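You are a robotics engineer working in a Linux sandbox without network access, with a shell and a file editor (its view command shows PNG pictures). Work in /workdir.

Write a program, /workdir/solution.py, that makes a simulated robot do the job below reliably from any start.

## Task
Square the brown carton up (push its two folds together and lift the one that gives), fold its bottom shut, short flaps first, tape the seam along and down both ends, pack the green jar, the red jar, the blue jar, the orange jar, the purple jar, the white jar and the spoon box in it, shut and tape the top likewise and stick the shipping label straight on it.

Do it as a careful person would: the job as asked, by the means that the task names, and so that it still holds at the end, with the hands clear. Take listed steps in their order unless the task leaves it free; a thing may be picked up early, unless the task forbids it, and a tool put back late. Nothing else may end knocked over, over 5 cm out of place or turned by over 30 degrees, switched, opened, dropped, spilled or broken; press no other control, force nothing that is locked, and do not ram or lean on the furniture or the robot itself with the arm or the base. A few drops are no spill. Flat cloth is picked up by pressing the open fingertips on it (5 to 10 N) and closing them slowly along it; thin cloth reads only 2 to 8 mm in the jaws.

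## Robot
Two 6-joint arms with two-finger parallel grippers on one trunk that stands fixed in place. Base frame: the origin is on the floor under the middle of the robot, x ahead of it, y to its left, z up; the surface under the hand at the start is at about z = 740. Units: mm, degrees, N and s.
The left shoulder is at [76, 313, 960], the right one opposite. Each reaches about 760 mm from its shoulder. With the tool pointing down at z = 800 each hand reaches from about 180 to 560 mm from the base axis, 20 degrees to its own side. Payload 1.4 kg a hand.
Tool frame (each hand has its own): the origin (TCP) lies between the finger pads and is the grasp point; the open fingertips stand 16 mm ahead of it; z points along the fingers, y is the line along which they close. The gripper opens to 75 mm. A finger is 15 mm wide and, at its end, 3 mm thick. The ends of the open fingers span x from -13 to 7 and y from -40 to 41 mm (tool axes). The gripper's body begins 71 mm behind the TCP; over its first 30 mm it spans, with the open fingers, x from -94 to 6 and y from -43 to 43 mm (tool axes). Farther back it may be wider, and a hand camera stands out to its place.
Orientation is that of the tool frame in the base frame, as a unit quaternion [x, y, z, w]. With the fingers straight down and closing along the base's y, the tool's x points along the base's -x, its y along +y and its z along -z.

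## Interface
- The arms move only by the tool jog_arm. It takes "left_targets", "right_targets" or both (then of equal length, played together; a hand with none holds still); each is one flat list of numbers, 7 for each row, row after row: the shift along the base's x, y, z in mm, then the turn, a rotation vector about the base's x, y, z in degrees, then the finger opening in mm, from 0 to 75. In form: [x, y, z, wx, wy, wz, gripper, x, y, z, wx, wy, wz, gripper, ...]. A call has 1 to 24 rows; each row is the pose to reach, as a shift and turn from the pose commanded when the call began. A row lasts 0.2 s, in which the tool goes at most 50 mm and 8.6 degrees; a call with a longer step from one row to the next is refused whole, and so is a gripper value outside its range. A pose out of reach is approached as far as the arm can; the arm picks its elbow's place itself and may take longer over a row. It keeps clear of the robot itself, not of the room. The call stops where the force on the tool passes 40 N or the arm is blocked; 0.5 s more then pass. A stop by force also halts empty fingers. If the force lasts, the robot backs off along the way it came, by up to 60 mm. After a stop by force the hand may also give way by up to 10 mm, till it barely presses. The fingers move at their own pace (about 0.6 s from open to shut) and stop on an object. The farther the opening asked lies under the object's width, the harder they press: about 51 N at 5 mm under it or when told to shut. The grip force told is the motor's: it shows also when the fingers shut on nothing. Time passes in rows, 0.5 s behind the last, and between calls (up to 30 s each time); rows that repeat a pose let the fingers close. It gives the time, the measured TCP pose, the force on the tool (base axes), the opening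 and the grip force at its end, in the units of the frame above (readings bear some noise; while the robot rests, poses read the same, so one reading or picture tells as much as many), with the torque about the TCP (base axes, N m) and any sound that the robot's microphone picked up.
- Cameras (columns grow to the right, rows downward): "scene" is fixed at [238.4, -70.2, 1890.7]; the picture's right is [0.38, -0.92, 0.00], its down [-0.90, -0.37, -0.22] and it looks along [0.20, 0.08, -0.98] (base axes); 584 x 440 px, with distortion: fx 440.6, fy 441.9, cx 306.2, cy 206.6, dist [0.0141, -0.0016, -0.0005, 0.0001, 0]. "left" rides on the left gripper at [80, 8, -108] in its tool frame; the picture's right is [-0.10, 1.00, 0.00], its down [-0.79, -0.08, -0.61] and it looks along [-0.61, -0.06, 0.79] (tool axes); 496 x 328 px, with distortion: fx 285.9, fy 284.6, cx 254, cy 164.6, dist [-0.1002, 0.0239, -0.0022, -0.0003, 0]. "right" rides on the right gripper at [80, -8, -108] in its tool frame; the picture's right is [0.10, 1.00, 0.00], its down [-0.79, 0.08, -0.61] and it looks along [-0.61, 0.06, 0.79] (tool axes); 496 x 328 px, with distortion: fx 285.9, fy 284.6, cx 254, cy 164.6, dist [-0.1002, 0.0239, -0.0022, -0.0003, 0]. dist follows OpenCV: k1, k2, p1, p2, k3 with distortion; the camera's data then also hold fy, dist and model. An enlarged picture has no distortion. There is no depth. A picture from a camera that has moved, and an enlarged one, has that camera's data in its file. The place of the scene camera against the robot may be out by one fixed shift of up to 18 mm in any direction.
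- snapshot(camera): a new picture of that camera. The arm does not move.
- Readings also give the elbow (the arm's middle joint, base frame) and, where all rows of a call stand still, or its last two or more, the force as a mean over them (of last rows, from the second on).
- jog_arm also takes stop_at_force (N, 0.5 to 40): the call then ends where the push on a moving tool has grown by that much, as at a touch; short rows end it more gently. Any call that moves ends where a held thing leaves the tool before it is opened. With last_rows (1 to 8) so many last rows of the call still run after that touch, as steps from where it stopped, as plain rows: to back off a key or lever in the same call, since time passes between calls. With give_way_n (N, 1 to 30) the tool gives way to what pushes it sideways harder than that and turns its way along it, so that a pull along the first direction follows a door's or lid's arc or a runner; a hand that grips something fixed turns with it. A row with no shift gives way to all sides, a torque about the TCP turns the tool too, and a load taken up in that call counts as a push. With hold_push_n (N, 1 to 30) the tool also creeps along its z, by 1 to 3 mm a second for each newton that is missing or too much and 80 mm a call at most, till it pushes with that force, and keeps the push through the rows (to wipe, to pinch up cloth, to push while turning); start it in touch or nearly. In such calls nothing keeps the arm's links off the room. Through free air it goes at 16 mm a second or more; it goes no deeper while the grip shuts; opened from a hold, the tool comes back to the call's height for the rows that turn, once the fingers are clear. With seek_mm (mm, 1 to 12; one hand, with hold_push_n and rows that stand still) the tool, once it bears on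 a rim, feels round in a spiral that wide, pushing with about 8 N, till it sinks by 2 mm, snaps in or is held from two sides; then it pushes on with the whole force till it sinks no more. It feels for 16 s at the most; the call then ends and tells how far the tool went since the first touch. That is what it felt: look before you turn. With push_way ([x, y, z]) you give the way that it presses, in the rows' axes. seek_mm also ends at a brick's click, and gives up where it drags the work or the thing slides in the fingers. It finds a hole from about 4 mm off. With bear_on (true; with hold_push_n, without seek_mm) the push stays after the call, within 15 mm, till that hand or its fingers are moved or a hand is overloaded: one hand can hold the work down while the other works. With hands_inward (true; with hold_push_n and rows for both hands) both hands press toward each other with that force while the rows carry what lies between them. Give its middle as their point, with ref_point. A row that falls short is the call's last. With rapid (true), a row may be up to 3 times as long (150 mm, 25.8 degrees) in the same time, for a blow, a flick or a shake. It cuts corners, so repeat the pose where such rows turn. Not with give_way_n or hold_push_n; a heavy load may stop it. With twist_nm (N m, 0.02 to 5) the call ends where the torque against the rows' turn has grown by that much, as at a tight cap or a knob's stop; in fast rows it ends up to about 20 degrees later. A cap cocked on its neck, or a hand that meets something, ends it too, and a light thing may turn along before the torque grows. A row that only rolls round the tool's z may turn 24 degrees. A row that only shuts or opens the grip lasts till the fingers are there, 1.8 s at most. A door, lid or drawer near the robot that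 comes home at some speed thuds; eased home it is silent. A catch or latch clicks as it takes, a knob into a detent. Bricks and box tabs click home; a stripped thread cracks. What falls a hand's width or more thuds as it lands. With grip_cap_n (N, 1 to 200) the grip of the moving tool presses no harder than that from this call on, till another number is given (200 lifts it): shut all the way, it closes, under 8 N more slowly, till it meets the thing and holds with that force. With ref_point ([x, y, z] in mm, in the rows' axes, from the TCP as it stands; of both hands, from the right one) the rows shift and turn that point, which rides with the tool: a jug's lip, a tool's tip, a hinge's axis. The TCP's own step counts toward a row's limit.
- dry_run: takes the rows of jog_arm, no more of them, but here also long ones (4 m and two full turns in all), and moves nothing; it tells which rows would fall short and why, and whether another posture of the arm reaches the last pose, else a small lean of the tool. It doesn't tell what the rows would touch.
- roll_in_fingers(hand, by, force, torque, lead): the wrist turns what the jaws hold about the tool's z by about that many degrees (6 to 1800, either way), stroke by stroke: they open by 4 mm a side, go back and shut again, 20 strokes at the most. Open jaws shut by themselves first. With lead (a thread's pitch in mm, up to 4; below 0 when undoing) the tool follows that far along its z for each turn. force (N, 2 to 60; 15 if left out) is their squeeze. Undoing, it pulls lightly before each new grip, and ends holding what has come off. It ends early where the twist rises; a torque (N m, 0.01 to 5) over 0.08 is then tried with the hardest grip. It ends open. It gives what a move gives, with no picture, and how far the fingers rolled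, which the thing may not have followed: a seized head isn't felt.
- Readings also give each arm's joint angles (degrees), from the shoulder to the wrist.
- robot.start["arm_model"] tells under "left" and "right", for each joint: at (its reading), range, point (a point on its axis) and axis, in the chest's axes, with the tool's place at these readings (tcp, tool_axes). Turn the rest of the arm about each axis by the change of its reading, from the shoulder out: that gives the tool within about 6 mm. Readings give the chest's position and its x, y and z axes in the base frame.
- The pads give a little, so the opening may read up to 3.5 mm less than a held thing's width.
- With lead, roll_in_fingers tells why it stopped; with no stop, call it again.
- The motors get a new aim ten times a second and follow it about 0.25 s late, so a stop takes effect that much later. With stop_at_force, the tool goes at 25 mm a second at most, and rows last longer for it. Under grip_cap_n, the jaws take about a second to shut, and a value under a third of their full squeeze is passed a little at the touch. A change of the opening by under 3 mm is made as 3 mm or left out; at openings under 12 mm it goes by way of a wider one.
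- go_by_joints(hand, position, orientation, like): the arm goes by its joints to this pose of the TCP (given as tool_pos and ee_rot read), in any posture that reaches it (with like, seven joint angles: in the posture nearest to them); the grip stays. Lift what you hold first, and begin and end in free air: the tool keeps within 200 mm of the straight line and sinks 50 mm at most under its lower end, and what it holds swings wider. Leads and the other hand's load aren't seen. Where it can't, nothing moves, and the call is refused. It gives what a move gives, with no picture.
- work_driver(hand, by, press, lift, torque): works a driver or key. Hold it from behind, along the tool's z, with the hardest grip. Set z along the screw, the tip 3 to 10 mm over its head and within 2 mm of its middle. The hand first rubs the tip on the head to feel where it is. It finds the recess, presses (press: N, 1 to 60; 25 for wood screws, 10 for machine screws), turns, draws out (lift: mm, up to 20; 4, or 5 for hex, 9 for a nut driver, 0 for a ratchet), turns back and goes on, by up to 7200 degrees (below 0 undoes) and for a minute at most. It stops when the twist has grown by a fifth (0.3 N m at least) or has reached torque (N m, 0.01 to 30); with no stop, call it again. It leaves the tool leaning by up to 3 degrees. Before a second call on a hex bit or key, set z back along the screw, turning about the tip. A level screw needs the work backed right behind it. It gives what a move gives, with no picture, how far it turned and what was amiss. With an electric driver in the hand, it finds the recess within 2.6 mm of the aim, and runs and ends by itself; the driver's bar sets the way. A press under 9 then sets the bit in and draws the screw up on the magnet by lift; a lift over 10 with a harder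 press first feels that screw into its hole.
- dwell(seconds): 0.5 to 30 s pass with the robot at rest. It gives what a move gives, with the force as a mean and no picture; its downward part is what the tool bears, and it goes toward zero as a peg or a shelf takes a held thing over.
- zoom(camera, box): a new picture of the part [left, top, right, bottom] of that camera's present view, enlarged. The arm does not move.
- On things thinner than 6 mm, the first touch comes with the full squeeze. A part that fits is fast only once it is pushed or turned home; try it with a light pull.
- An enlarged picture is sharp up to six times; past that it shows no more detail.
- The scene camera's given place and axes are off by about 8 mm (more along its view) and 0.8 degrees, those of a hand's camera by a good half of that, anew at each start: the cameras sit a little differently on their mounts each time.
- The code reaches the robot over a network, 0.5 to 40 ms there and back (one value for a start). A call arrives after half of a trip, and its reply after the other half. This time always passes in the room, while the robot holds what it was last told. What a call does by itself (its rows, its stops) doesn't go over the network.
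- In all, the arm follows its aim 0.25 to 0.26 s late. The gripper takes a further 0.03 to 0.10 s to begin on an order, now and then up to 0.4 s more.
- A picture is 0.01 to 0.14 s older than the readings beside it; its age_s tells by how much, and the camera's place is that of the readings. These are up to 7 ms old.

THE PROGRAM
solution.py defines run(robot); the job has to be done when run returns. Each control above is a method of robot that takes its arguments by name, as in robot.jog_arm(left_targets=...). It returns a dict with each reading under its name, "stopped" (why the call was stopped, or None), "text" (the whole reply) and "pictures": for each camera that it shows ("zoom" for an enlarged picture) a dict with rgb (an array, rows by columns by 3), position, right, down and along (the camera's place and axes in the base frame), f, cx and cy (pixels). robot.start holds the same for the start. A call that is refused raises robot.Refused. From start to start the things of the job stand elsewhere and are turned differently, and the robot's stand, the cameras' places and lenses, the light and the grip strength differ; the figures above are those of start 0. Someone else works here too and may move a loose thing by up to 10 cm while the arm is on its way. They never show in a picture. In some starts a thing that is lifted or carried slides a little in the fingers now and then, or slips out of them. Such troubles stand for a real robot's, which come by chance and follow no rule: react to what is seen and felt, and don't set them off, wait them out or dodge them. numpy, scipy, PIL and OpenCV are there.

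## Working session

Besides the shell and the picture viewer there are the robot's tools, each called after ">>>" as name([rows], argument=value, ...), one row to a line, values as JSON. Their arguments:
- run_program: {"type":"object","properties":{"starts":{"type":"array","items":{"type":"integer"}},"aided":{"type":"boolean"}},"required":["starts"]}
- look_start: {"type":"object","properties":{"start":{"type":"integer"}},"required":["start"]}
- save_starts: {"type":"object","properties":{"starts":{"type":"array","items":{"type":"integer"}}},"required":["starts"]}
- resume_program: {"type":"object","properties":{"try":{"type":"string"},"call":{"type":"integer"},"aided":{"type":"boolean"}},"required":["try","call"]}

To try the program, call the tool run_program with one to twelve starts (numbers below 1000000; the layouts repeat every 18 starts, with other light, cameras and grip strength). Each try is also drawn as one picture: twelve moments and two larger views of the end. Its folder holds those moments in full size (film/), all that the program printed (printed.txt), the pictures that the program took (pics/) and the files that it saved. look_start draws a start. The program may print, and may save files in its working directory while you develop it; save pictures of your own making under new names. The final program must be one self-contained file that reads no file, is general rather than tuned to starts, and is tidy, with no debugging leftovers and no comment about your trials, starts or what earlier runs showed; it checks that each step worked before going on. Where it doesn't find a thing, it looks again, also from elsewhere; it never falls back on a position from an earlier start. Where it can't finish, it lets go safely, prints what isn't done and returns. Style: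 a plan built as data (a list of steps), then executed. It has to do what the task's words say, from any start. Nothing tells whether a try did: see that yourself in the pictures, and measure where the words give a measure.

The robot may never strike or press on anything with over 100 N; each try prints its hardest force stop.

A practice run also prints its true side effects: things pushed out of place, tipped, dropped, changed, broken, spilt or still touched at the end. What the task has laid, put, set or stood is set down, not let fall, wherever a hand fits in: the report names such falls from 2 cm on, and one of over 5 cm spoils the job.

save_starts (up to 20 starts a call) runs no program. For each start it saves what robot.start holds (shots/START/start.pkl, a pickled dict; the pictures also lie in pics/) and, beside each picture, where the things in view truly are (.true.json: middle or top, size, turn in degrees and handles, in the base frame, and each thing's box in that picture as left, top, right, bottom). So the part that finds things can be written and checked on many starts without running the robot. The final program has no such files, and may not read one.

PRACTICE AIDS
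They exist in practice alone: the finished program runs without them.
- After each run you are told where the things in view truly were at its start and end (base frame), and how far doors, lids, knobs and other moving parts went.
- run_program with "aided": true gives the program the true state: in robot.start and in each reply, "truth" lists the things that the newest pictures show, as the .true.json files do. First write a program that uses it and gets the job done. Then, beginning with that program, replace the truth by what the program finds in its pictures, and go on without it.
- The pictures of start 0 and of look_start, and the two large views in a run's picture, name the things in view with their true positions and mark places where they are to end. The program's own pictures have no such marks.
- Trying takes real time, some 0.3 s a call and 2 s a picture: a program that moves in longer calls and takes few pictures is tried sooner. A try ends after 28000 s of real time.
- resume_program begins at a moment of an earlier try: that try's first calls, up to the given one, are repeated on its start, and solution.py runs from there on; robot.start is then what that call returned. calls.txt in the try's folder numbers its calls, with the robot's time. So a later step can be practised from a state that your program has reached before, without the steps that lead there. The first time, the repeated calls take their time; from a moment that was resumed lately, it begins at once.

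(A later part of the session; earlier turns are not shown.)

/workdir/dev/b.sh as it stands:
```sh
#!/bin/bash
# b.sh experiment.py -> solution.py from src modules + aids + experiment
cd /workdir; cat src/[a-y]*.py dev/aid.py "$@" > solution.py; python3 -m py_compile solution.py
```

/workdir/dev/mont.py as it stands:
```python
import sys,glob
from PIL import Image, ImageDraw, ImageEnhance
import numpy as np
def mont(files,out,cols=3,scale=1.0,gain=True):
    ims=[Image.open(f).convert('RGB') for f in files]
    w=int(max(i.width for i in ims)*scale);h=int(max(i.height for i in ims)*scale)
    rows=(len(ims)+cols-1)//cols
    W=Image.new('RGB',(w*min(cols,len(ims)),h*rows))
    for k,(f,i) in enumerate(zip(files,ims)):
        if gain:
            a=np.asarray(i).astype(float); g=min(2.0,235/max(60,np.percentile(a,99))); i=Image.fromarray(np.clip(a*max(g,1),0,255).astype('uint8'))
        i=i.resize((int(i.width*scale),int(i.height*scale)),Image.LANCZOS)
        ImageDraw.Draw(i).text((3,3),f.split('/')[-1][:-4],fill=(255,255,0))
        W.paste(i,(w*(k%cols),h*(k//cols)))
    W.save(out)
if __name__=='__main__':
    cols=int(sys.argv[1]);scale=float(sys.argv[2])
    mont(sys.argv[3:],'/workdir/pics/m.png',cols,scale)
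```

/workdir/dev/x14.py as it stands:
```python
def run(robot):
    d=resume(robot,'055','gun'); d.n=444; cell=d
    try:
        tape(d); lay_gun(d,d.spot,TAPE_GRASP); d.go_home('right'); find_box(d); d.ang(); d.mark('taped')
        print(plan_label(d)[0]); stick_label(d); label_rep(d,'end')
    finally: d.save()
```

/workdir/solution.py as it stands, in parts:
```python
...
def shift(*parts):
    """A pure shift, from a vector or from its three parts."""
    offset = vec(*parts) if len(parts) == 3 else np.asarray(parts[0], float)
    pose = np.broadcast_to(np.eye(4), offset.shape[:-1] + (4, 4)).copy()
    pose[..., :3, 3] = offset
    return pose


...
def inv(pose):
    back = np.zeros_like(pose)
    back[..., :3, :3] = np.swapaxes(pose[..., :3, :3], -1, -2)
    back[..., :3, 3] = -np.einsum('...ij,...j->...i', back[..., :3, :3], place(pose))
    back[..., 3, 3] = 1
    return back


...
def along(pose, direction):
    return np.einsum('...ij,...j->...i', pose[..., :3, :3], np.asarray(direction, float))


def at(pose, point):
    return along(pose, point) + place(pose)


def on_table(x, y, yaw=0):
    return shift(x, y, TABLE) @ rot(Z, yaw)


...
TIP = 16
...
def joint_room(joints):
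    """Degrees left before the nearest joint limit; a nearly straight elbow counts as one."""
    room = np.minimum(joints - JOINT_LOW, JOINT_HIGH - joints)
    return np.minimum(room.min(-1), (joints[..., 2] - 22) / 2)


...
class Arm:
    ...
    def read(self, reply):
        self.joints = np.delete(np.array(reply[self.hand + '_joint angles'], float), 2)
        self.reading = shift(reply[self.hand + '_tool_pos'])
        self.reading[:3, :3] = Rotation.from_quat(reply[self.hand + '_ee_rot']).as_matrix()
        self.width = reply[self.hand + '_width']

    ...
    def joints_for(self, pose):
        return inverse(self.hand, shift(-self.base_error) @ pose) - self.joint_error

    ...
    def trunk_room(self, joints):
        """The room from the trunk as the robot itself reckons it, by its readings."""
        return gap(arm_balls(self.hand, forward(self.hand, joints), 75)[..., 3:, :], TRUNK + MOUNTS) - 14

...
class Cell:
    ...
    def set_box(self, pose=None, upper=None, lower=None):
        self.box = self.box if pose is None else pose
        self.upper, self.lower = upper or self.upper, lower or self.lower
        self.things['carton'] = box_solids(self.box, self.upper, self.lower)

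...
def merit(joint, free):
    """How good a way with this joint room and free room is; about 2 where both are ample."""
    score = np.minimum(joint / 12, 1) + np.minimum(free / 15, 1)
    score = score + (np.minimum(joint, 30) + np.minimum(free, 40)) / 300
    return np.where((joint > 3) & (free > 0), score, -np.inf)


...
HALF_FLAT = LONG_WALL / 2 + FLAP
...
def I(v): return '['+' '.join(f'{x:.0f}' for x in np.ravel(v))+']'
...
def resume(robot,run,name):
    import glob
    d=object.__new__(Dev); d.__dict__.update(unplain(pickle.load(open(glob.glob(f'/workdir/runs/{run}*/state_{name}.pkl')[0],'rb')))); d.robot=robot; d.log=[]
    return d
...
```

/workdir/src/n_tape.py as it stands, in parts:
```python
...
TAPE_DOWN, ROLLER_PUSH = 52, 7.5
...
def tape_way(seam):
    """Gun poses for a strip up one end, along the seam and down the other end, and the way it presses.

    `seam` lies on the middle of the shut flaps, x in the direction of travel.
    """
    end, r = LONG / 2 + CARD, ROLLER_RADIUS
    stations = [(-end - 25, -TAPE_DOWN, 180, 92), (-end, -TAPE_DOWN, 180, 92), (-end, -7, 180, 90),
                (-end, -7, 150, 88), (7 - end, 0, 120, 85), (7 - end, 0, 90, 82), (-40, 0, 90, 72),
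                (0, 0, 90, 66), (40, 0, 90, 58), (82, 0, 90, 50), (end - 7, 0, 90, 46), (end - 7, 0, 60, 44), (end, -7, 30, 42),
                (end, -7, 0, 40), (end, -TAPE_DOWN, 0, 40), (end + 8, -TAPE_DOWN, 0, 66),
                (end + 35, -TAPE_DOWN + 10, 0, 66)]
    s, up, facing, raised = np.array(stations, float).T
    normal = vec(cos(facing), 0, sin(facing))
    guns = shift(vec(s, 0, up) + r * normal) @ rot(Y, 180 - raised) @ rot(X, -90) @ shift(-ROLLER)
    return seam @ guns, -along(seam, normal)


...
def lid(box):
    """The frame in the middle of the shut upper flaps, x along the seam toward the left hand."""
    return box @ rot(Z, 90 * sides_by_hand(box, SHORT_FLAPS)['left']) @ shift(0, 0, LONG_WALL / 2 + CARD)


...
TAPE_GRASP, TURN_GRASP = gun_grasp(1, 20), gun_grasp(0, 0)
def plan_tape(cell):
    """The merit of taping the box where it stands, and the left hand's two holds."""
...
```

```bash
cd /workdir; python3 - <<'E'
p='src/n_tape.py'; s=open(p).read()
old=s[s.index("    stations = ["):s.index("    s, up, facing")]
new='''    stations = [(-end - 25, -TAPE_DOWN, 180, 92), (-end, -TAPE_DOWN, 180, 92), (-end, -7, 180, 90),
                (-end, -7, 150, 90), (7 - end, 0, 120, 90), (7 - end, 0, 90, 90), (-55, 0, 90, 90),
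                (-5, 0, 90, 88), (40, 0, 90, 68), (82, 0, 90, 50), (end - 7, 0, 90, 46), (end - 7, 0, 60, 44),
                (end, -7, 30, 42), (end, -7, 0, 40), (end, -TAPE_DOWN, 0, 40), (end + 8, -TAPE_DOWN, 0, 66),
                (end + 35, -TAPE_DOWN + 10, 0, 66)]
'''
s=s.replace(old,new); open(p,'w').write(s)
E
dev/b.sh dev/x14.py; cat > dev/t33.py <<'E'
import sys,pickle,time; sys.path.insert(0,'/workdir'); sys.path.insert(0,'/workdir/dev')
from solution import *
d=resume(None,'055','gun'); arm=d.arms['right']; d.things={k:d.things[k] for k in('table','robot')}
for z in (49,HALF_FLAT):
 for x,y,yaw in ((440,-60,132),(380,-100,120),(460,-30,130),(420,-60,135),(420,-100,145),(350,-120,120),(380,-120,135),(480,0,140)):
    d.set_box(on_table(x,y,yaw)@shift(0,0,z)); seam=lid(d.box); guns,_=tape_way(seam); J=arm.joints_for(guns@TAPE_GRASP); s,p=plan_tape(d)
    print(z,x,y,yaw,I(joint_room(J)[[1,5,6,7,8,14]]),I(arm.trunk_room(J).min()),round(s,2),p and [(float(o.merit.round(2)), I(at(inv(seam) @ o.way[-1], TIP * Z)), along(inv(seam), o.way[-1][:3, 2]).round(1).tolist()) for o in p])
E
python3 dev/t33.py
```

```text
49 440 -60 132 [45 42 45 48 50 34] [25] 1.84 [(2.03, '[85 0 1]', [-0.5, 0.0, -0.9]), (1.7, '[79 -55 1]', [-0.5, 0.6, -0.7])]
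49 380 -100 120 [39 48 44 43 48 21] [22] 1.77 [(2.03, '[85 -0 1]', [-0.5, 0.0, -0.9]), (1.62, '[79 -55 1]', [-0.7, 0.5, -0.5])]
49 460 -30 130 [43 40 43 45 46 35] [34] 1.79 [(2.03, '[85 -0 1]', [-0.5, 0.0, -0.9]), (1.62, '[79 -55 1]', [-0.7, 0.5, -0.5])]
49 420 -60 135 [46 43 47 49 48 34] [22] 1.97 [(2.03, '[85 -0 1]', [-0.5, 0.0, -0.9]), (1.9, '[19 -55 1]', [-0.5, 0.6, -0.7])]
49 420 -100 145 [34 36 41 48 40 28] [12] 1.96 [(2.03, '[85 -0 1]', [-0.5, 0.0, -0.9]), (1.96, '[-40 -54 1]', [-0.5, 0.3, -0.8])]
49 350 -120 120 [34 44 40 38 43 18] [12] 1.79 [(2.03, '[85 0 1]', [-0.5, 0.0, -0.9]), (1.7, '[79 -55 1]', [-0.5, 0.6, -0.7])]
49 380 -120 135 [38 42 48 45 37 27] [-6] -inf None
49 480 0 140 [34 31 36 40 45 44] [39] 1.84 [(2.03, '[85 -0 1]', [-0.5, -0.0, -0.9]), (1.7, '[79 -55 1]', [-0.5, 0.6, -0.7])]
120.5 440 -60 132 [39 34 37 40 43 34] [48] 1.79 [(2.03, '[85 0 1]', [-0.5, 0.0, -0.9]), (1.62, '[79 -55 1]', [-0.7, 0.5, -0.5])]
120.5 380 -100 120 [50 44 46 47 45 21] [35] 1.57 [(2.03, '[85 -0 1]', [-0.5, 0.0, -0.9]), (1.3, '[79 -55 1]', [-0.7, 0.5, -0.5])]
120.5 460 -30 130 [37 32 35 37 38 35] [61] -inf None
120.5 420 -60 135 [40 35 38 41 44 34] [29] 1.84 [(2.03, '[85 -0 1]', [-0.5, 0.0, -0.9]), (1.7, '[79 -55 1]', [-0.5, 0.6, -0.7])]
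120.5 420 -100 145 [33 29 35 40 48 36] [12] 1.92 [(2.03, '[85 -0 1]', [-0.5, 0.0, -0.9]), (1.89, '[19 -55 1]', [-0.5, 0.6, -0.7])]
120.5 350 -120 120 [48 46 48 49 47 18] [12] 1.73 [(2.03, '[85 0 1]', [-0.5, 0.0, -0.9]), (1.62, '[79 -55 1]', [-0.7, 0.5, -0.5])]
120.5 380 -120 135 [38 39 42 46 49 27] [-6] -inf None
120.5 480 0 140 [27 22 27 32 37 42] [61] 1.78 [(2.03, '[85 -0 1]', [-0.5, -0.0, -0.9]), (1.62, '[79 -55 1]', [-0.7, 0.5, -0.5])]
```

>>> resume_program(try="055_start6", call=444, aided=true)

```text
start 6: the program ran to its end; ended at 1019 s after 88 calls; force stops 0; side effects: none; picture: runs/056_start6/film.png
truly, at the start (base frame, mm): brown carton middle [373.0, 5.0, 742.0], turned -90.0 degrees; green jar middle [244.0, 161.0, 768.0], turned 162.0 degrees; brown carton inside top [333.0, 5.0, 818.0], turned -90.0 degrees; red jar middle [242.0, 236.0, 768.0], turned 97.0 degrees; blue jar middle [449.0, 180.0, 768.0], turned 134.0 degrees; orange jar middle [317.0, 239.0, 768.0], turned -89.0 degrees; purple jar middle [575.0, 93.0, 768.0], turned -171.0 degrees; white jar middle [446.0, 279.0, 768.0], turned -28.0 degrees; spoon box middle [600.0, 204.0, 756.0], turned 100.0 degrees; shipping label middle [483.0, -465.0, 815.0], turned -90.0 degrees; brown carton front bottom flap middle [289.0, 5.0, 742.0], turned to 0.0 degrees (shut 90.0, open 0.0); brown carton left bottom flap middle [293.0, 40.0, 748.0], turned to 0.0 degrees (shut 90.0, open 0.0); brown carton back bottom flap middle [289.0, -145.0, 751.0], turned to 0.0 degrees (shut 90.0, open 0.0); brown carton left wall middle [373.0, 40.0, 748.0], turned to 2.0 degrees (shut 90.0, open 0.0); brown carton back wall middle [373.0, -145.0, 751.0], turned to 178.0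 degrees (shut 90.0, open 0.0); brown carton right bottom flap middle [293.0, -180.0, 744.0], turned to -0.0 degrees (shut 90.0, open 0.0)
truly, at the end (base frame, mm): brown carton middle [499.0, -12.0, 787.0], turned -50.0 degrees; shipping label middle [418.0, -82.0, 835.0], turned 40.0 degrees; red tape gun middle [373.0, -321.0, 769.0], turned 42.0 degrees; red baby shorts middle [434.0, 470.0, 768.0], its own corners (two of the hem, then the upper outer ends) [[416.0, 415.0, 745.0], [380.0, 486.0, 745.0], [438.0, 509.0, 745.0], [470.0, 514.0, 746.0]], the middle of its top edge [425.0, 547.0, 773.0], 33% lying open; laundry basket middle [438.0, 475.0, 772.0], turned -90.0 degrees; label feeder middle [509.0, -465.0, 777.0], turned -90.0 degrees; brown carton back top flap middle [411.0, -87.0, 833.0], turned to 90.3 degrees (shut 90.0, open 0.0); brown carton right top flap middle [488.0, -118.0, 829.0], turned to 90.0 degrees (shut 90.0, open 0.0); brown carton back wall middle [382.0, -111.0, 787.0], turned to 90.4 degrees (shut 90.0, open 0.0); brown carton right wall middle [512.0, -147.0, 787.0], turned to 89.6 degrees (shut 90.0, open 0.0); brown carton front top flap middle [470.0, -36.0, 833.0], turned to 90.2 degrees (shut 90.0, open 0.0); brown carton back bottom flap middle [411.0, -87.0, 742.0], turned to 90.0 degrees (shut 90.0, open 0.0); brown carton left top flap middle [393.0, -5.0, 829.0], turned to 90.0 degrees (shut 90.0, open 0.0); brown carton left wall middle [368.0, 24.0, 787.0], turned to 89.6 degrees (shut 90.0, open 0.0); bearing bush middle [408.0, -660.0, 749.0], turned -90.0 degrees
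truly, parts that move: brown carton front bottom flap turns from 90 (shut) to 0 (open) degrees: 0 at the start, 0 to 0 on the way, 0 at the end; brown carton left bottom flap turns from 90 (shut) to 0 (open) degrees: 0 at the start, 0 to 0 on the way, 0 at the end; brown carton back bottom flap turns from 90 (shut) to 0 (open) degrees: 0 at the start, 0 to 90 on the way, 90 at the end; brown carton left wall turns from 90 (shut) to 0 (open) degrees: 2 at the start, 2 to 89.6 on the way, 89.6 at the end; brown carton back wall turns from 90 (shut) to 0 (open) degrees: 178 at the start, 90.4 to 178 on the way, 90.4 at the end; brown carton right bottom flap turns from 90 (shut) to 0 (open) degrees: -0 at the start, -0 to -0 on the way, -0 at the end; brown carton right top flap turns from 90 (shut) to 0 (open) degrees: 86.8 at the start, 86.7 to 90 on the way, 90 at the end; brown carton right wall turns from 90 (shut) to 0 (open) degrees: 89.6 at the start, 89.6 to 89.6 on the way, 89.6 at the end
[(np.float64(2.03), '[85 0 1]', array([-0.5,  0. , -0.9])), (np.float64(1.7), '[79 -55 1]', array([-0.5,  0.6, -0.7]))]
[453] borne |L p[380 8 833] e[-5 4 -3] F[  1.1  -0.8 -16.3] w42
     lw=90 rw=90 bbf=90? lbf=90? rbf=90? fbf=90? btf=90 ltf=90 rtf=90 ftf=90 [499 -12 787] y-50 t90
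[458] ['heard: rip']
1 roller [-115 -4 -49] e [94] axis [-2 100 -1] F [6.3 0.8 1.4] felt [ 7.1  0.7 -0.3] w 21.9     lw=90 rw=90 bbf=90 lbf=90? rbf=90? fbf=90? btf=90 ltf=90 rtf=90 ftf=90 [499 -12 787] y-50 t90
[461] ['heard: rip, rip, rip, rip']
[462] ['heard: rip']
7 roller [7 8 5] e [90] axis [-2 100 3] F [ 0.1  3.  -2.5] felt [ 1.3  1.1 -7.5] w 21.9     lw=90 rw=90 bbf=90 lbf=90? rbf=90? fbf=90? btf=90 ltf=90 rtf=90 ftf=90 [499 -11 787] y-50 t90
[467] ['heard: rip, rip, rip']
9 roller [93 -4 5] e [52] axis [-2 100 0] F [ 3.5  4.  -2.1] felt [ 1.7 -1.1 -6.5] w 21.9     lw=90 rw=90 bbf=90? lbf=90? rbf=90? fbf=90? btf=90 ltf=90 rtf=90 ftf=90 [499 -11 787] y-50 t90
[485] borne |L p[428 35 834] e[-3 1 -0] F[  0.6  -0.2 -12.9] w0
[486] ['heard: rip, rip, rip']
down roller [117 4 -48] e [39] axis [1 100 1] F [-7.5 -0.6 -2.2] felt [-7.6 -0.6 -2.3] w 21.9     lw=90 rw=90 bbf=90 lbf=90? rbf=90? fbf=90? btf=90 ltf=90 rtf=90 ftf=90 [499 -11 787] y-50 t90
[489] ['heard: snap, rip, snap']
cut roller [165 -6 -40] e [67] axis [-1 100 -1] F [0.7 3.3 2.9] felt [-0.1  0.5 -0.6] w 21.9     lw=90 rw=90 bbf=90? lbf=90? rbf=90? fbf=90? btf=90 ltf=90 rtf=90 ftf=90 [499 -12 787] y-50 t90
   box off [0 0 0] 0.0 90
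     lw=90 rw=90 bbf=90? lbf=90? rbf=90? fbf=90? btf=90 ltf=90 rtf=90 ftf=90 [499 -12 787] y-50 t90
[mark taped: call 503 t=955]
2.008082137267772
1.9680767461762532 2.13526912816101 2.125708038002769 [-0.   0.8 -0.6] [-0.   0.4 -0.9] [ 0.2 -0.2 -1. ]
over [5 33 54] -6 52 [847.0, 937.0] 
     lw=90 rw=90 bbf=90 lbf=90? rbf=90? fbf=90? btf=90 ltf=90 rtf=90 ftf=90 [499 -12 787] y-50 t90
laid [3 31 9] 0 0 [834.0, 860.0] 
     lw=90 rw=90 bbf=90 lbf=90? rbf=90? fbf=90? btf=90 ltf=90 rtf=90 ftf=90 [499 -12 787] y-50 t90
[522] borne |L p[394 -32 832] e[-4 6 -2] F[ 0.2 -0.9 -9.6] w0
out [-2 30 -3] 0 0 [834.0, 835.0] 
     lw=90 rw=90 bbf=90 lbf=90? rbf=90? fbf=90? btf=90 ltf=90 rtf=90 ftf=90 [499 -12 787] y-50 t90
wiped [-2 30 -3] 0 0 [834.0, 835.0] 
     lw=90 rw=90 bbf=90 lbf=90? rbf=90? fbf=90? btf=90 ltf=90 rtf=90 ftf=90 [499 -12 787] y-50 t90
end [-2 30 -3] 0 0 [834.0, 835.0] 
     lw=90 rw=90 bbf=90 lbf=90? rbf=90? fbf=90? btf=90 ltf=90 rtf=90 ftf=90 [499 -12 787] y-50 t90
```

View /workdir/runs/056_start6/film.png

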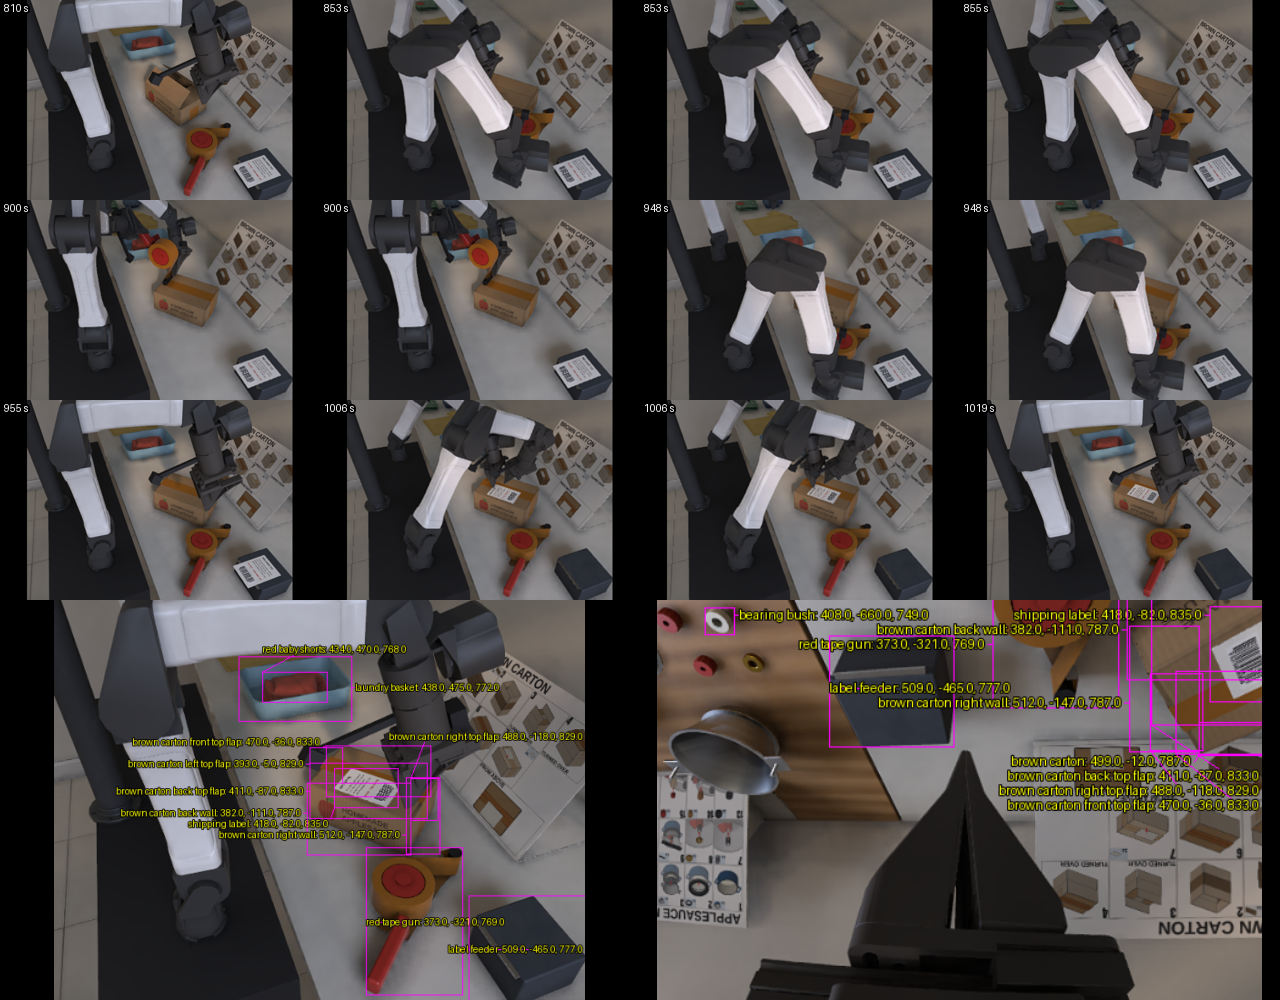

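```bash
cd /workdir
ls runs/056_start6/pics | tail -22 | grep png | tr '\n' ' '; cat dev/ba2.py | head -120; cat dev/vis.py
```

```text
533_zoom.png 537_zoom.png 543_zoom.png 562_zoom.png 565_zoom.png 578_scene.png 584_zoom.png 586_zoom.png 600_zoom.png 604_zoom.png 608_zoom.png from vis import *
def solve(cams,ci,pi,uv,P,iters=12):
    n=len(cams); X=np.zeros((n,6)); P=P.copy(); nrm=np.zeros_like(uv)
    for i,c in enumerate(cams):
        r=c.ray(uv[ci==i])@c.R; nrm[ci==i]=r[:,:2]/r[:,2:]
    f=cams[0].f; t=A([c.t for c in cams]); R=A([c.R for c in cams]); t0=t.copy(); R0=R.copy()
    for it in range(iters):
        d=P[pi]-t[ci]; v=np.einsum('nij,ni->nj',R[ci],d); r=(v[:,:2]/v[:,2:]-nrm)*f
        e=np.linalg.norm(r,axis=1); sc=max(.4,20*.5**it); w=1/(1+(e/sc)**2)
        Jv=np.zeros((len(ci),2,3)); Jv[:,0,0]=Jv[:,1,1]=f/v[:,2]; Jv[:,:,2]=-f*v[:,:2]/v[:,2:]**2
        Jp=np.einsum('nak,njk->naj',Jv,R[ci]); Jc=np.concatenate([-Jp,np.cross(Jp,d[:,None,:])*np.pi/180],2)
        U=np.zeros((n,6,6)); np.add.at(U,ci,np.einsum('n,nai,naj->nij',w,Jc,Jc)); V=np.zeros((len(P),3,3))+1e-6*np.eye(3); np.add.at(V,pi,np.einsum('n,nai,naj->nij',w,Jp,Jp))
        W=np.zeros((len(P),n,6,3)); W[pi,ci]=np.einsum('n,nai,naj->nij',w,Jc,Jp); W=W.reshape(len(P),n*6,3)
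        gc=np.zeros((n,6)); np.add.at(gc,ci,np.einsum('n,nai,na->ni',w,Jc,r)); gp=np.zeros((len(P),3)); np.add.at(gp,pi,np.einsum('n,nai,na->ni',w,Jp,r))
        Vi=np.linalg.inv(V); WV=W@Vi; S=-np.einsum('pik,pjk->ij',WV,W,optimize=True); g=gc.ravel()-np.einsum('pik,pk->i',WV,gp)
        for i in range(n): S[6*i:6*i+6,6*i:6*i+6]+=U[i]
        pw=np.tile(A([1/10]*3+[1/3]*3)**2*.16,n); x=np.c_[t-t0,[rvec(a@b.T) for a,b in zip(R,R0)]].ravel()
        dx=-np.linalg.solve(S+np.diag(pw),g+pw*x); P-=np.einsum('pij,pj->pi',Vi,gp+np.einsum('pik,i->pk',W,dx))
        dx=dx.reshape(n,6); t+=dx[:,:3]; R=A([rv(a[3:])@b for a,b in zip(dx,R)])
    print('median err',round(float(np.median(e)),2))
    return t,R,P
if __name__=='__main__':
  for R in['runs/005_start5','runs/005_start6']:
    D=pickle.load(open(R+'/tracks.pkl','rb')); cams=[load(f) for f in D['F']]
    t,Rs,P=solve(cams,D['ci'],D['pi'],D['uv'],D['P0'],16)
    D.update(t=t,R=Rs,P=P); pickle.dump(D,open(R+'/tracks.pkl','wb'))
    if '5_start5' in R:
      for i,(c,e,h) in enumerate(zip(cams,D['E'],D['H'])):
        if i%2==0: print(h[0],q6(e[h+'_joint angles']).round(),t[i]-c.t,rvec(Rs[i]@c.R.T),'tool',rvec(fk(h,q6(e[h+'_joint angles']))[1].T@Rs[i]@c.R.T@fk(h,q6(e[h+'_joint angles']))[1]))
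import sys; sys.path.insert(0,'/workdir/dev')
from lib import *
from PIL import Image
import glob
from scipy.optimize import least_squares
class Cam:
    def __init__(s,p):
        s.rgb=p.get('rgb'); s.t=A(p['position']); u,_,vt=np.linalg.svd(np.c_[p['right'],p['down'],p['along']]); s.R=u@vt
        s.f=p['f']; s.fy=p.get('fy',p['f']); s.c=A(p['cx'],p['cy']); s.k=A(p.get('dist',[0]*5))
    def moved(s,x):
        import copy; c=copy.copy(s); c.t=s.t+x[:3]; c.R=rv(x[3:6])@s.R; return c
    def proj(s,P):
        v=(np.asarray(P,float)-s.t)@s.R; x=v[...,0]/v[...,2]; y=v[...,1]/v[...,2]; r=np.minimum(x*x+y*y,2.0); k1,k2,p1,p2,k3=s.k
        g=1+r*(k1+r*(k2+r*k3))
        return np.stack([s.c[0]+s.f*(x*g+2*p1*x*y+p2*(r+2*x*x)),s.c[1]+s.fy*(y*g+p1*(r+2*y*y)+2*p2*x*y)],-1)
    def ray(s,uv):
        uv=np.asarray(uv,float); K=A([[s.f,0,s.c[0]],[0,s.fy,s.c[1]],[0,0,1]])
        n=cv2.undistortPoints(uv.reshape(-1,1,2),K,s.k).reshape(uv.shape)
        return np.concatenate([n,np.ones(n.shape[:-1]+(1,))],-1)@s.R.T
    def onz(s,uv,z):
        r=s.ray(uv); return s.t+r*((z-s.t[2])/r[...,2])[...,None]
    def sample(s,P,img=None):
        uv=s.proj(P).astype('float32'); return cv2.remap(s.rgb if img is None else img,uv[...,0],uv[...,1],cv2.INTER_LINEAR)
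def load(f):
    p=json.load(open(f[:-4]+'.json')); p['rgb']=np.asarray(Image.open(f).convert('RGB')); return Cam(p)
def grid(o,ex,ey,nx,ny):
    return A(o)+np.arange(nx)[None,:,None]*A(ex)+np.arange(ny)[:,None,None]*A(ey)
def show(a,name='m'): Image.fromarray(np.clip(a,0,255).astype('uint8')).save(f'/workdir/pics/{name}.png')
def pics(run):
    """all pictures of a run with corrected hand-camera poses"""
    R='/workdir/runs/'+run; L=pickle.load(open(R+'/log.pkl','rb')); out={}
    E=[e for e in L if e['cams'] and e['kind']!='start']; F=[f for f in sorted(glob.glob(R+'/pics/*.png')) if '/000_' not in f][-len(E):]
    for e,f in zip(E,F):
        c=load(f); c.e=e; c.name=f.split('/')[-1][:3]
        for h in('left','right'):
            p=A(e[h+'_tool_pos']); Rr=Rot.from_quat(e[h+'_ee_rot']).as_matrix()
            if np.linalg.norm(c.t-p)<150:
                y=e['cal'][h]; q=q6(e[h+'_joint angles']); pt,Rt=fk(h,q+y[:6]+flex(h,q)); pt=pt+y[12:15]
                c.t=pt+Rt@(Rr.T@(c.t-p)+y[6:9]); c.R=Rt@rv(y[9:12])@Rr.T@c.R; c.hand=h
        out[int(c.name)]=c
    return out
def ruler(a,step,major=5):
    a=a.copy()
    for k,y in enumerate(np.arange(0,a.shape[1],step)):
        for j,x in enumerate(np.arange(0,a.shape[0],step)):
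            r=1+(k%major==0 and j%major==0); a[max(0,int(x)-r+1):int(x)+r,max(0,int(y)-r+1):int(y)+r]=(0,255,255)
    return a
```

```bash
cd /workdir; ls shots/3 shots/3/pics; python3 dev/mont.py 5 0.66 $(for i in $(seq 0 17); do ls shots/$i/pics/*scene.png; done)
```

```text
shots/3:
pics
start.pkl

shots/3/pics:
000_left.json
000_left.png
000_left.true.json
000_right.json
000_right.png
000_right.true.json
000_scene.json
000_scene.png
000_scene.true.json
```

View /workdir/pics/m.png

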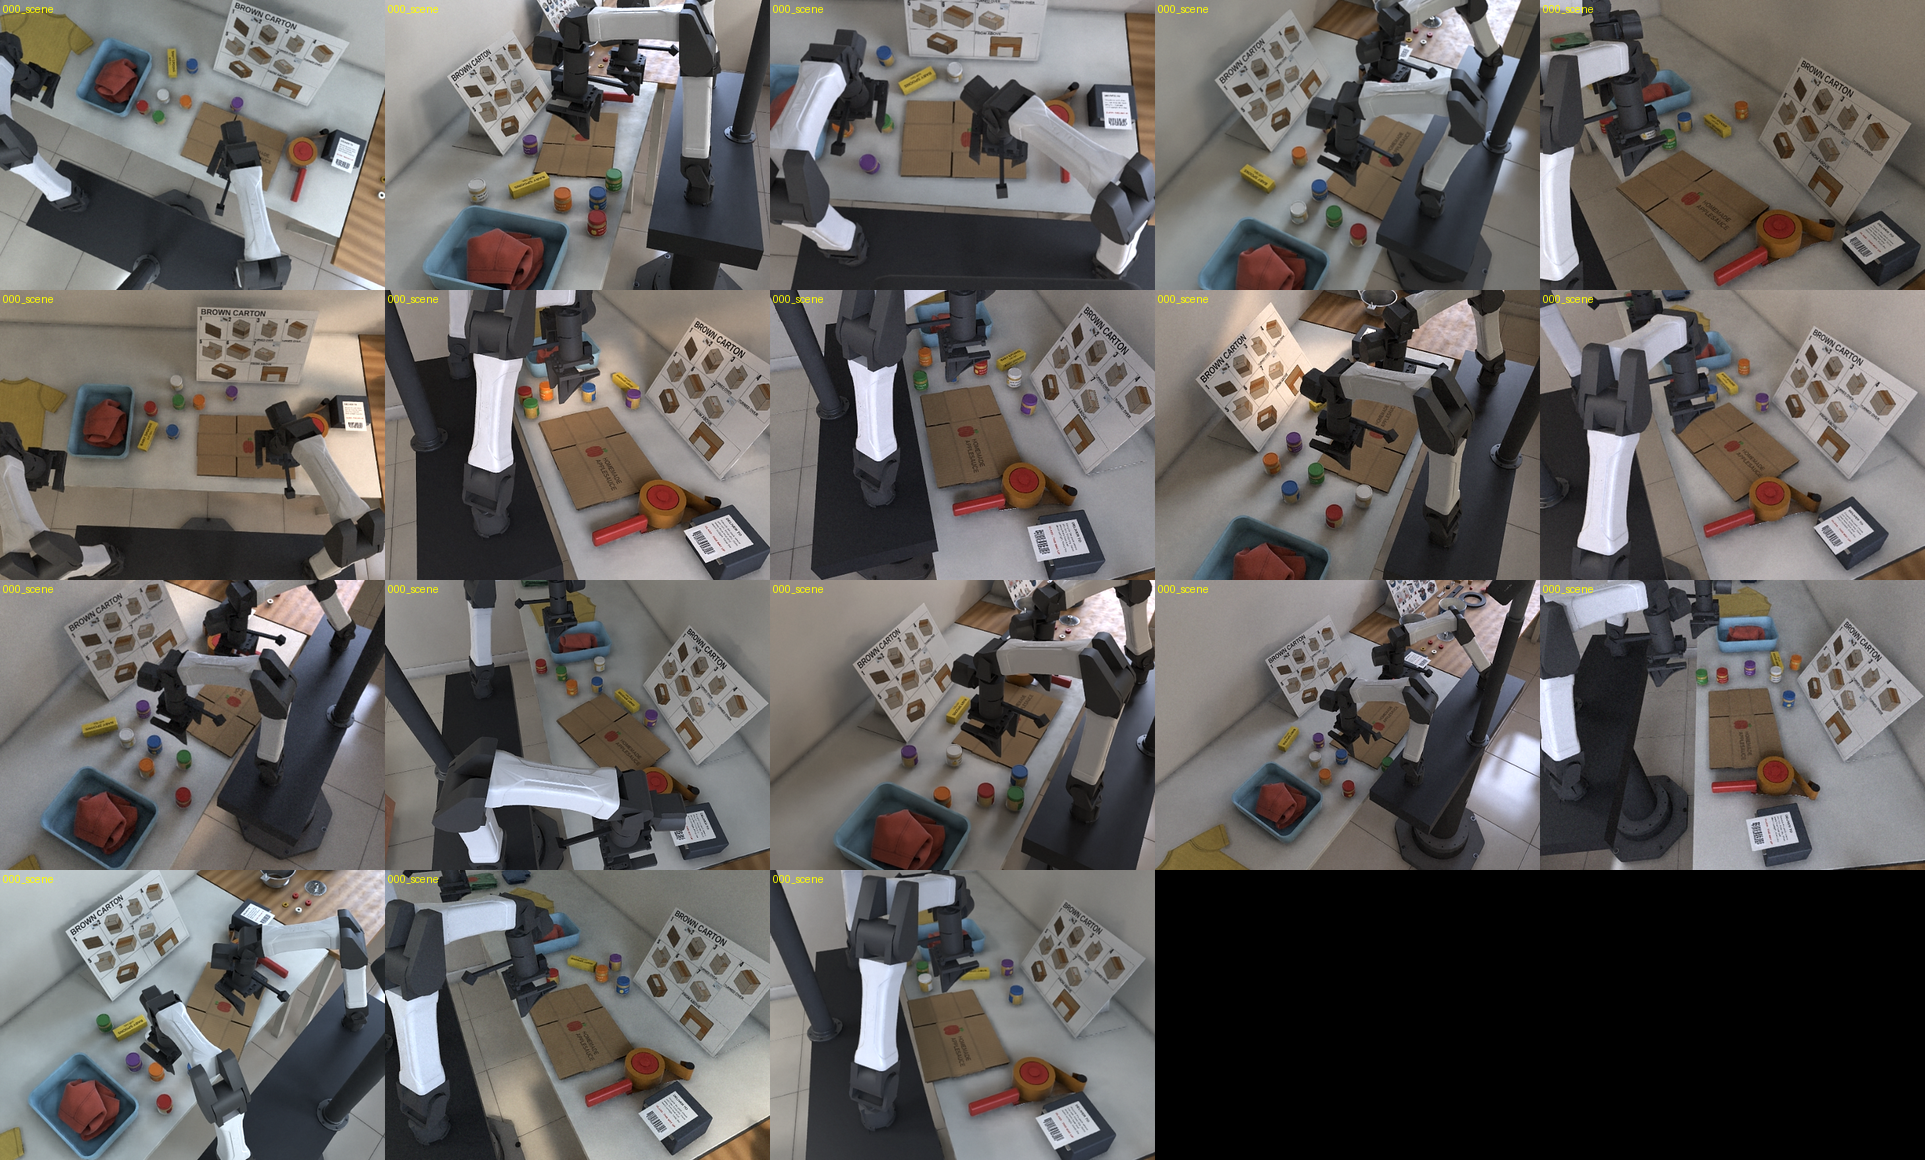

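```bash
cd /workdir; cat dev/e2.py; echo ------; cat dev/ba.py; echo ------; cat dev/cal.py; echo -----; cat dev/fit2.py; ls runs/005_start5/pics | wc -l; cat shots/3/pics/000_left.json | tr -d ' \n'; echo; python3 -c "
import cv2,scipy,numpy; print(cv2.__version__,scipy.__version__,numpy.__version__)"
```

```text
def run(robot):
    d=Dev(robot); d.scene=robot.start['pictures']['scene']
    rng=np.random.default_rng(1)
    try:
        T=d.truth['brown carton back wall']; ax=A(T['axis']); C=A(T['pivot'])+185*A(ax[1],-ax[0],0); C[2]=750
        park={'left':([250,450,1000],DOWN),'right':([250,-450,1000],DOWN)}
        for h in park: goq(d,h,*park[h])
        d.zoom_at(C,420); d.zoom_at(C+[0,100,0],260); d.zoom_at(C-[0,100,0],260)
        for h in('right','left'):
            k=0; tc,Rc=cam_in_tool(h)
            while k<26:
                q=rng.uniform(A(-20,-10,30,-10,45,-110),A(80,80,150,86,135,110)); p,R=fk(h,q)
                if p[2]<870 or p[0]>C[0]+120 or p[0]<200: continue
                v=(R@Rc).T@(C-p-R@tc)
                if not(250<v[2]<480 and abs(v[0]/v[2])<.25 and -.35<v[1]/v[2]<-.05): continue
                W=qpath(h,ik(h,*d.cmd[h][:2]),q)
                if min(w[0][2] for w in W)<860 or max(w[0][0] for w in W)>C[0]+150: continue
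                goq(d,h,p,R,75); d.snap(h); k+=1
            goq(d,h,*park[h])
    finally: d.save()
------
from vis import *
from scipy.sparse import lil_matrix
def fmask(cams):
    a=np.stack([c.rgb.astype(float).mean(2) for c in cams]); a=a/a.mean((1,2),keepdims=True)
    m=(np.percentile(a,75,axis=0)<0.62).astype('uint8')
    m=cv2.morphologyEx(m,cv2.MORPH_OPEN,np.ones((3,3)));  return (1-cv2.dilate(m,np.ones((11,11))))*255
def run(R,C,B0,B1):
    L=pickle.load(open(R+'/log.pkl','rb'))
    E=[e for e in L if e['kind']=='snapshot']; F=sorted(glob.glob(R+'/pics/*_right.png')+glob.glob(R+'/pics/*_left.png'))[2:]
    cams=[load(f) for f in F]; H=[list(e['cams'])[0] for e in E]
    for c,e,h in zip(cams,E,H): assert np.allclose(c.t,e['cams'][h]['position'])
    M={h:fmask([c for c,k in zip(cams,H) if k==h]) for h in set(H)}
    ex=unit(A(B1)-B0); up=A(-ex[1]*np.cos(1.0),ex[0]*np.cos(1.0),np.sin(1.0)); s=0.8
    planes=[grid(A(C)+[180,240,0],[0,-s,0],[-s,0,0],600,450),grid(A(B0)-ex*60+up*360,ex*s,-up*s,675,520)]
    sift=cv2.SIFT_create(contrastThreshold=0.01,enable_precise_upscale=True); feats=[]
    for c,h in zip(cams,H):
        fs=[]
        for G in planes:
            g=cv2.cvtColor(c.rgb,cv2.COLOR_RGB2GRAY); im=c.sample(G,g); m=c.sample(G,M[h]); m[((G-c.t)@c.R[:,2])<20]=0
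            m=cv2.erode((m>250).astype('uint8'),np.ones((9,9)))
            k,dsc=sift.detectAndCompute(im,m)
            if dsc is None: fs.append(None); continue
            xy=A([p.pt for p in k]); P=G[0,0]+xy[:,:1]*(G[0,1]-G[0,0])+xy[:,1:]*(G[1,0]-G[0,0])
            fs.append((xy,dsc,P,c.proj(P)))
        feats.append(fs)
    par={}
    def find(a):
        while par.setdefault(a,a)!=a: a=par[a]
        return a
    bf=cv2.BFMatcher()
    for pl in range(2):
        for i in range(len(cams)):
            for j in range(i):
                a,b=feats[i][pl],feats[j][pl]
                if a is None or b is None or len(a[0])<8 or len(b[0])<8: continue
                m=[x[0] for x in bf.knnMatch(a[1],b[1],k=2) if x[0].distance<.8*x[1].distance and np.linalg.norm(a[0][x[0].queryIdx]-b[0][x[0].trainIdx])<110]
                if len(m)<10: continue
                Hm,inl=cv2.findHomography(a[0][[x.queryIdx for x in m]],b[0][[x.trainIdx for x in m]],cv2.RANSAC,1.3)
                if Hm is None or inl.sum()<10: continue
                for x,o in zip(m,inl.ravel()):
                    if o: par[find((pl,i,x.queryIdx))]=find((pl,j,x.trainIdx))
    tr={}
    for a in list(par): tr.setdefault(find(a),[]).append(a)
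    tr=[t for t in tr.values() if len(t)>=4 and len({a[1] for a in t})==len(t)]
    ci=np.array([a[1] for t in tr for a in t]); pi=np.array([k for k,t in enumerate(tr) for a in t]); uv=A([feats[a[1]][a[0]][3][a[2]] for t in tr for a in t])
    P0=A([np.mean([feats[a[1]][a[0]][2][a[2]] for a in t],0) for t in tr]); pl=np.array([t[0][0] for t in tr])
    print(len(tr),len(ci),np.bincount(pl),[(int((pl[pi][ci==i]==0).sum()),int((pl[pi][ci==i]==1).sum())) for i in range(len(cams))])
    pickle.dump(dict(E=E,H=H,F=F,ci=ci,pi=pi,uv=uv,P0=P0,pl=pl),open(R+'/tracks.pkl','wb'))
if __name__=='__main__':
    run('runs/005_start5',[473,-120,751],A(704,64,742),A(704,-354,742))
    run('runs/005_start6',[373,-70,751],A(647,132,742),A(650,-290,742))
------
from vis import *
from fit1 import grav
np.set_printoptions(precision=2)
COMP=A(0,.05,.07,.3,.3,0); PLAY=A(0,0,0,.1,.1,.2)
def true_q(h,q,off):
    g=grav(h,q); return q+off+COMP*g+PLAY*np.tanh(g/.1)
def cam_pose(h,q,mount,y):
    p,R=fk(h,true_q(h,q,y[:6])); return p+R@(mount[0]+y[6:9]),R@rv(y[9:12])@mount[1]
def calibrate(cams,H,Q,ci,pi,uv,P,flat,iters=14):
    n=len(cams); P=P.copy(); nrm=np.zeros_like(uv); mount={}
    for h in set(H):
        m=[(fk(h,q),c) for k,q,c in zip(H,Q,cams) if k==h]
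        mount[h]=(np.mean([R_.T@(c.t-p) for (p,R_),c in m],0),Rot.from_matrix([R_.T@c.R for (p,R_),c in m]).mean().as_matrix())
    for i,c in enumerate(cams):
        if (ci==i).any(): r=c.ray(uv[ci==i])@c.R; nrm[ci==i]=r[:,:2]/r[:,2:]
    f=A([c.f for c in cams])[ci,None]/.4; t=A([c.t for c in cams]); R=A([c.R for c in cams]); Y=np.zeros(24); sy=np.tile([1,1,1,2.5,2.5,2.5,4,4,4,.4,.4,.4],2)
    for it in range(iters):
        d=P[pi]-t[ci]; v=np.einsum('nij,ni->nj',R[ci],d); r=(v[:,:2]/v[:,2:]-nrm)*f
        e=np.linalg.norm(r,axis=1); sc=max(1.2,50*.5**it); w=1/(1+(e/sc)**2)
        Jv=np.zeros((len(ci),2,3)); Jv[:,0,0]=Jv[:,1,1]=f[:,0]/v[:,2]; Jv[:,:,2]=-f*v[:,:2]/v[:,2:]**2
        Jp=np.einsum('nak,njk->naj',Jv,R[ci]); Jc=np.concatenate([-Jp,np.cross(Jp,d[:,None,:])*np.pi/180],2)
        U=np.zeros((n,6,6)); np.add.at(U,ci,np.einsum('n,nai,naj->nij',w,Jc,Jc)); V=np.zeros((len(P),3,3))+1e-6*np.eye(3); np.add.at(V,pi,np.einsum('n,nai,naj->nij',w,Jp,Jp))
        W=np.zeros((len(P),n,6,3)); W[pi,ci]=np.einsum('n,nai,naj->nij',w,Jc,Jp); W=W.reshape(len(P),n*6,3)
        gc=np.zeros((n,6)); np.add.at(gc,ci,np.einsum('n,nai,na->ni',w,Jc,r)); gp=np.zeros((len(P),3)); np.add.at(gp,pi,np.einsum('n,nai,na->ni',w,Jp,r))
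        dz=P[:,2]-752.5; wz=flat/(1+(dz/sc)**2); V[:,2,2]+=wz; gp[:,2]+=wz*dz
        Vi=np.linalg.inv(V); WV=W@Vi; S=np.zeros((6*n+24,)*2); S[:6*n,:6*n]=-np.einsum('pik,pjk->ij',WV,W,optimize=True); g=np.r_[gc.ravel()-np.einsum('pik,pk->i',WV,gp),Y/sy**2]
        S[6*n:,6*n:]+=np.diag(1/sy**2); RR=[]
        for i,(h,q) in enumerate(zip(H,Q)):
            S[6*i:6*i+6,6*i:6*i+6]+=U[i]; a=0 if h=='right' else 12
            def res(y): tc,Rc=cam_pose(h,q,mount[h],y); return np.r_[t[i]-tc,rvec(R[i]@Rc.T)]
            y=Y[a:a+12]; r0=res(y); J=np.zeros((6,6*n+24)); J[:,6*i:6*i+6]=np.eye(6); J[:,6*n+a:6*n+a+12]=A([(res(y+dy*.01)-r0)/.01 for dy in np.eye(12)]).T
            ws=1/A(.6,.6,.6,.12,.12,.12)**2; S+=J.T@(J*ws[:,None]); g+=J.T@(ws*r0); RR.append(r0)
        dx=-np.linalg.solve(S,g); Y+=dx[6*n:]; dx=dx[:6*n]; P-=np.einsum('pij,pj->pi',Vi,gp+np.einsum('pik,i->pk',W,dx))
        dx=dx.reshape(n,6); t+=dx[:,:3]; R=A([rv(a[3:])@b for a,b in zip(dx,R)])
    print('median px',round(float(np.median(e))*.4,2),'rms',np.sqrt((A(RR)**2).mean(0)))
    return Y,t,R,P,mount
if __name__=='__main__':
  ims=[]
  for R,C in[('runs/005_start5',A(473,-120,752.5)),('runs/005_start6',A(373,-70,752.5))]:
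    D=pickle.load(open(R+'/tracks.pkl','rb')); cams=[load(f) for f in D['F']]; H=D['H']
    Q=A([ik(h,A(e[h+'_tool_pos']),Rot.from_quat(e[h+'_ee_rot']).as_matrix())*.5+.5*q6(e[h+'_joint angles']) for e,h in zip(D['E'],H)])
    P0=D['P0']; flat=(D['pl']==0)&(abs(P0[:,0]-C[0])<100)&(abs(P0[:,1]-C[1]+75)<90)
    Y,t,Rs,P,mount=calibrate(cams,H,Q,D['ci'],D['pi'],D['uv'],P0,flat)
    print(Y[:12],Y[12:],mount['right'][0]); pickle.dump(dict(Y=Y,mount=mount),open(R+'/cal.pkl','wb'))
    G=grid(C+[140,210,0],[0,-.5,0],[-.5,0,0],840,560); S=[]
    for c,a,b in zip(cams,t,Rs):
        c.t=a; c.R=b; im=c.sample(G).astype(float); S.append(im/np.median(im[200:360,300:700]))
    im=np.median(S,0)*110
    for y,x0,x1 in[(185,-45.5,45.5),(-185,-45.5,45.5),(181.5,-120.5,-46),(-181.5,46,120.5),(35,-120,-90)]:
        for x in np.arange(x0,x1,3): im[int(round((140-x)*2)),int(round((210-y)*2))]=(255,0,0)
    for x in(120.5,-120.5):
        for y in np.arange(-181,31,3): im[int(round((140-x)*2)),int(round((210-y)*2))]=(255,0,0)
    ims.append(im)
  show(np.hstack(ims))
-----
from cal import *
from scipy.ndimage import map_coordinates, gaussian_filter
def anchor(cams,C):
    G=grid(C+[160,230,0],[0,-.5,0],[-.5,0,0],920,640); S=[]
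    for c in cams:
        im=c.sample(G).astype(float); S.append(im/np.median(im[240:400,340:740]))
    im=np.median(S,0).sum(2); g=gaussian_filter(im,1.5)
    # slot centre line at y=35 (dark), far flap edge x=120.5, creases at +-45.5
    xs=np.r_[np.arange(-112,-55,2),np.arange(55,112,2)]; ys=np.arange(-150,25,2.)
    def val(x,P):
        P=P@Rz(x[2])[:2,:2].T+x[:2]; return map_coordinates(g,[(160-P[:,0])*2,(230-P[:,1])*2],order=1)
    sc=lambda x: val(x,np.c_[xs,xs*0+34.5]).mean()-(val(x,np.c_[ys*0+122,ys])-val(x,np.c_[ys*0+119,ys])).mean()+.3*(val(x,np.c_[xs,xs*0+33])+val(x,np.c_[xs,xs*0+36])).mean()
    from scipy.optimize import minimize
    b=min(([a,b,c] for a in range(-15,16,2) for b in range(-18,19,2) for c in(-2,-1,0,1,2)),key=lambda x:sc(A(x)))
    return minimize(sc,b,method='Nelder-Mead').x
for R,C in[('runs/005_start5',A(473,-120,752.5)),('runs/005_start6',A(373,-70,752.5))]:
    D=pickle.load(open(R+'/tracks.pkl','rb')); cams=[load(f) for f in D['F']]; H=D['H']; L=pickle.load(open(R+'/log.pkl','rb'))
    Q=A([ik(h,A(e[h+'_tool_pos']),Rot.from_quat(e[h+'_ee_rot']).as_matrix())*.5+.5*q6(e[h+'_joint angles']) for e,h in zip(D['E'],H)])
    P0=D['P0']; flat=(D['pl']==0)&(abs(P0[:,0]-C[0])<100)&(abs(P0[:,1]-C[1]+75)<90)
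    Y,t,Rs,P,mount=calibrate(cams,H,Q,D['ci'],D['pi'],D['uv'],P0,flat)
    for c,a,b in zip(cams,t,Rs): c.t=a; c.R=b
    x=anchor(cams,C); print('anchor',x)
    t=(t-C-[x[0],x[1],0])@Rz(x[2])+C; Rs=Rz(-x[2])@Rs
    for h in('right','left'):
        I=[i for i in range(len(H)) if H[i]==h]
        def res(y):
            o=[]
            for i in I:
                tc,Rc=cam_pose(h,Q[i],mount[h],y); o.append(np.r_[(tc+y[12:15]-t[i])/.6,rvec(Rc@Rs[i].T)/.12])
            return np.r_[np.ravel(o),y/A([3]*6+[5]*3+[.5]*3+[20]*3)]
        s=least_squares(res,np.zeros(15)); y=s.x; print(h,'off',y[:6],'cam',y[6:12],'base',y[12:],'rms',s.fun.std())
        q=q6(L[0][h+'_joint angles']); e=lambda q:fk(h,true_q(h,q,y[:6]))[0]-fk(h,q)[0]
        print('   tcp error w/o base: start',e(q),'mean',np.mean([e(Q[i]) for i in I],0))
        pickle.dump(dict(y=y,mount=mount[h]),open(R+f'/cal_{h}.pkl','wb'))
116
{"position":[174.1,350.0,1068.8],"right":[0.1005,0.9949,-0.0026],"down":[0.7918,-0.0784,0.6058],"along":[0.6025,-0.0629,-0.7956],"f":285.9,"cx":254.0,"cy":164.6,"fy":284.6,"dist":[-0.1002,0.0239,-0.0022,-0.0003,0],"model":"radial","age_s":0.021}
4.12.0 1.16.1 2.3.5
```

```bash
cd /workdir; python3 dev/mont.py 5 0.78 $(ls runs/005_start5/pics/*left.png | sed -n '2~3p' | head -10) $(ls runs/005_start6/pics/*right.png | sed -n '2~3p' | head -10)
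```

```text
(no output)
```

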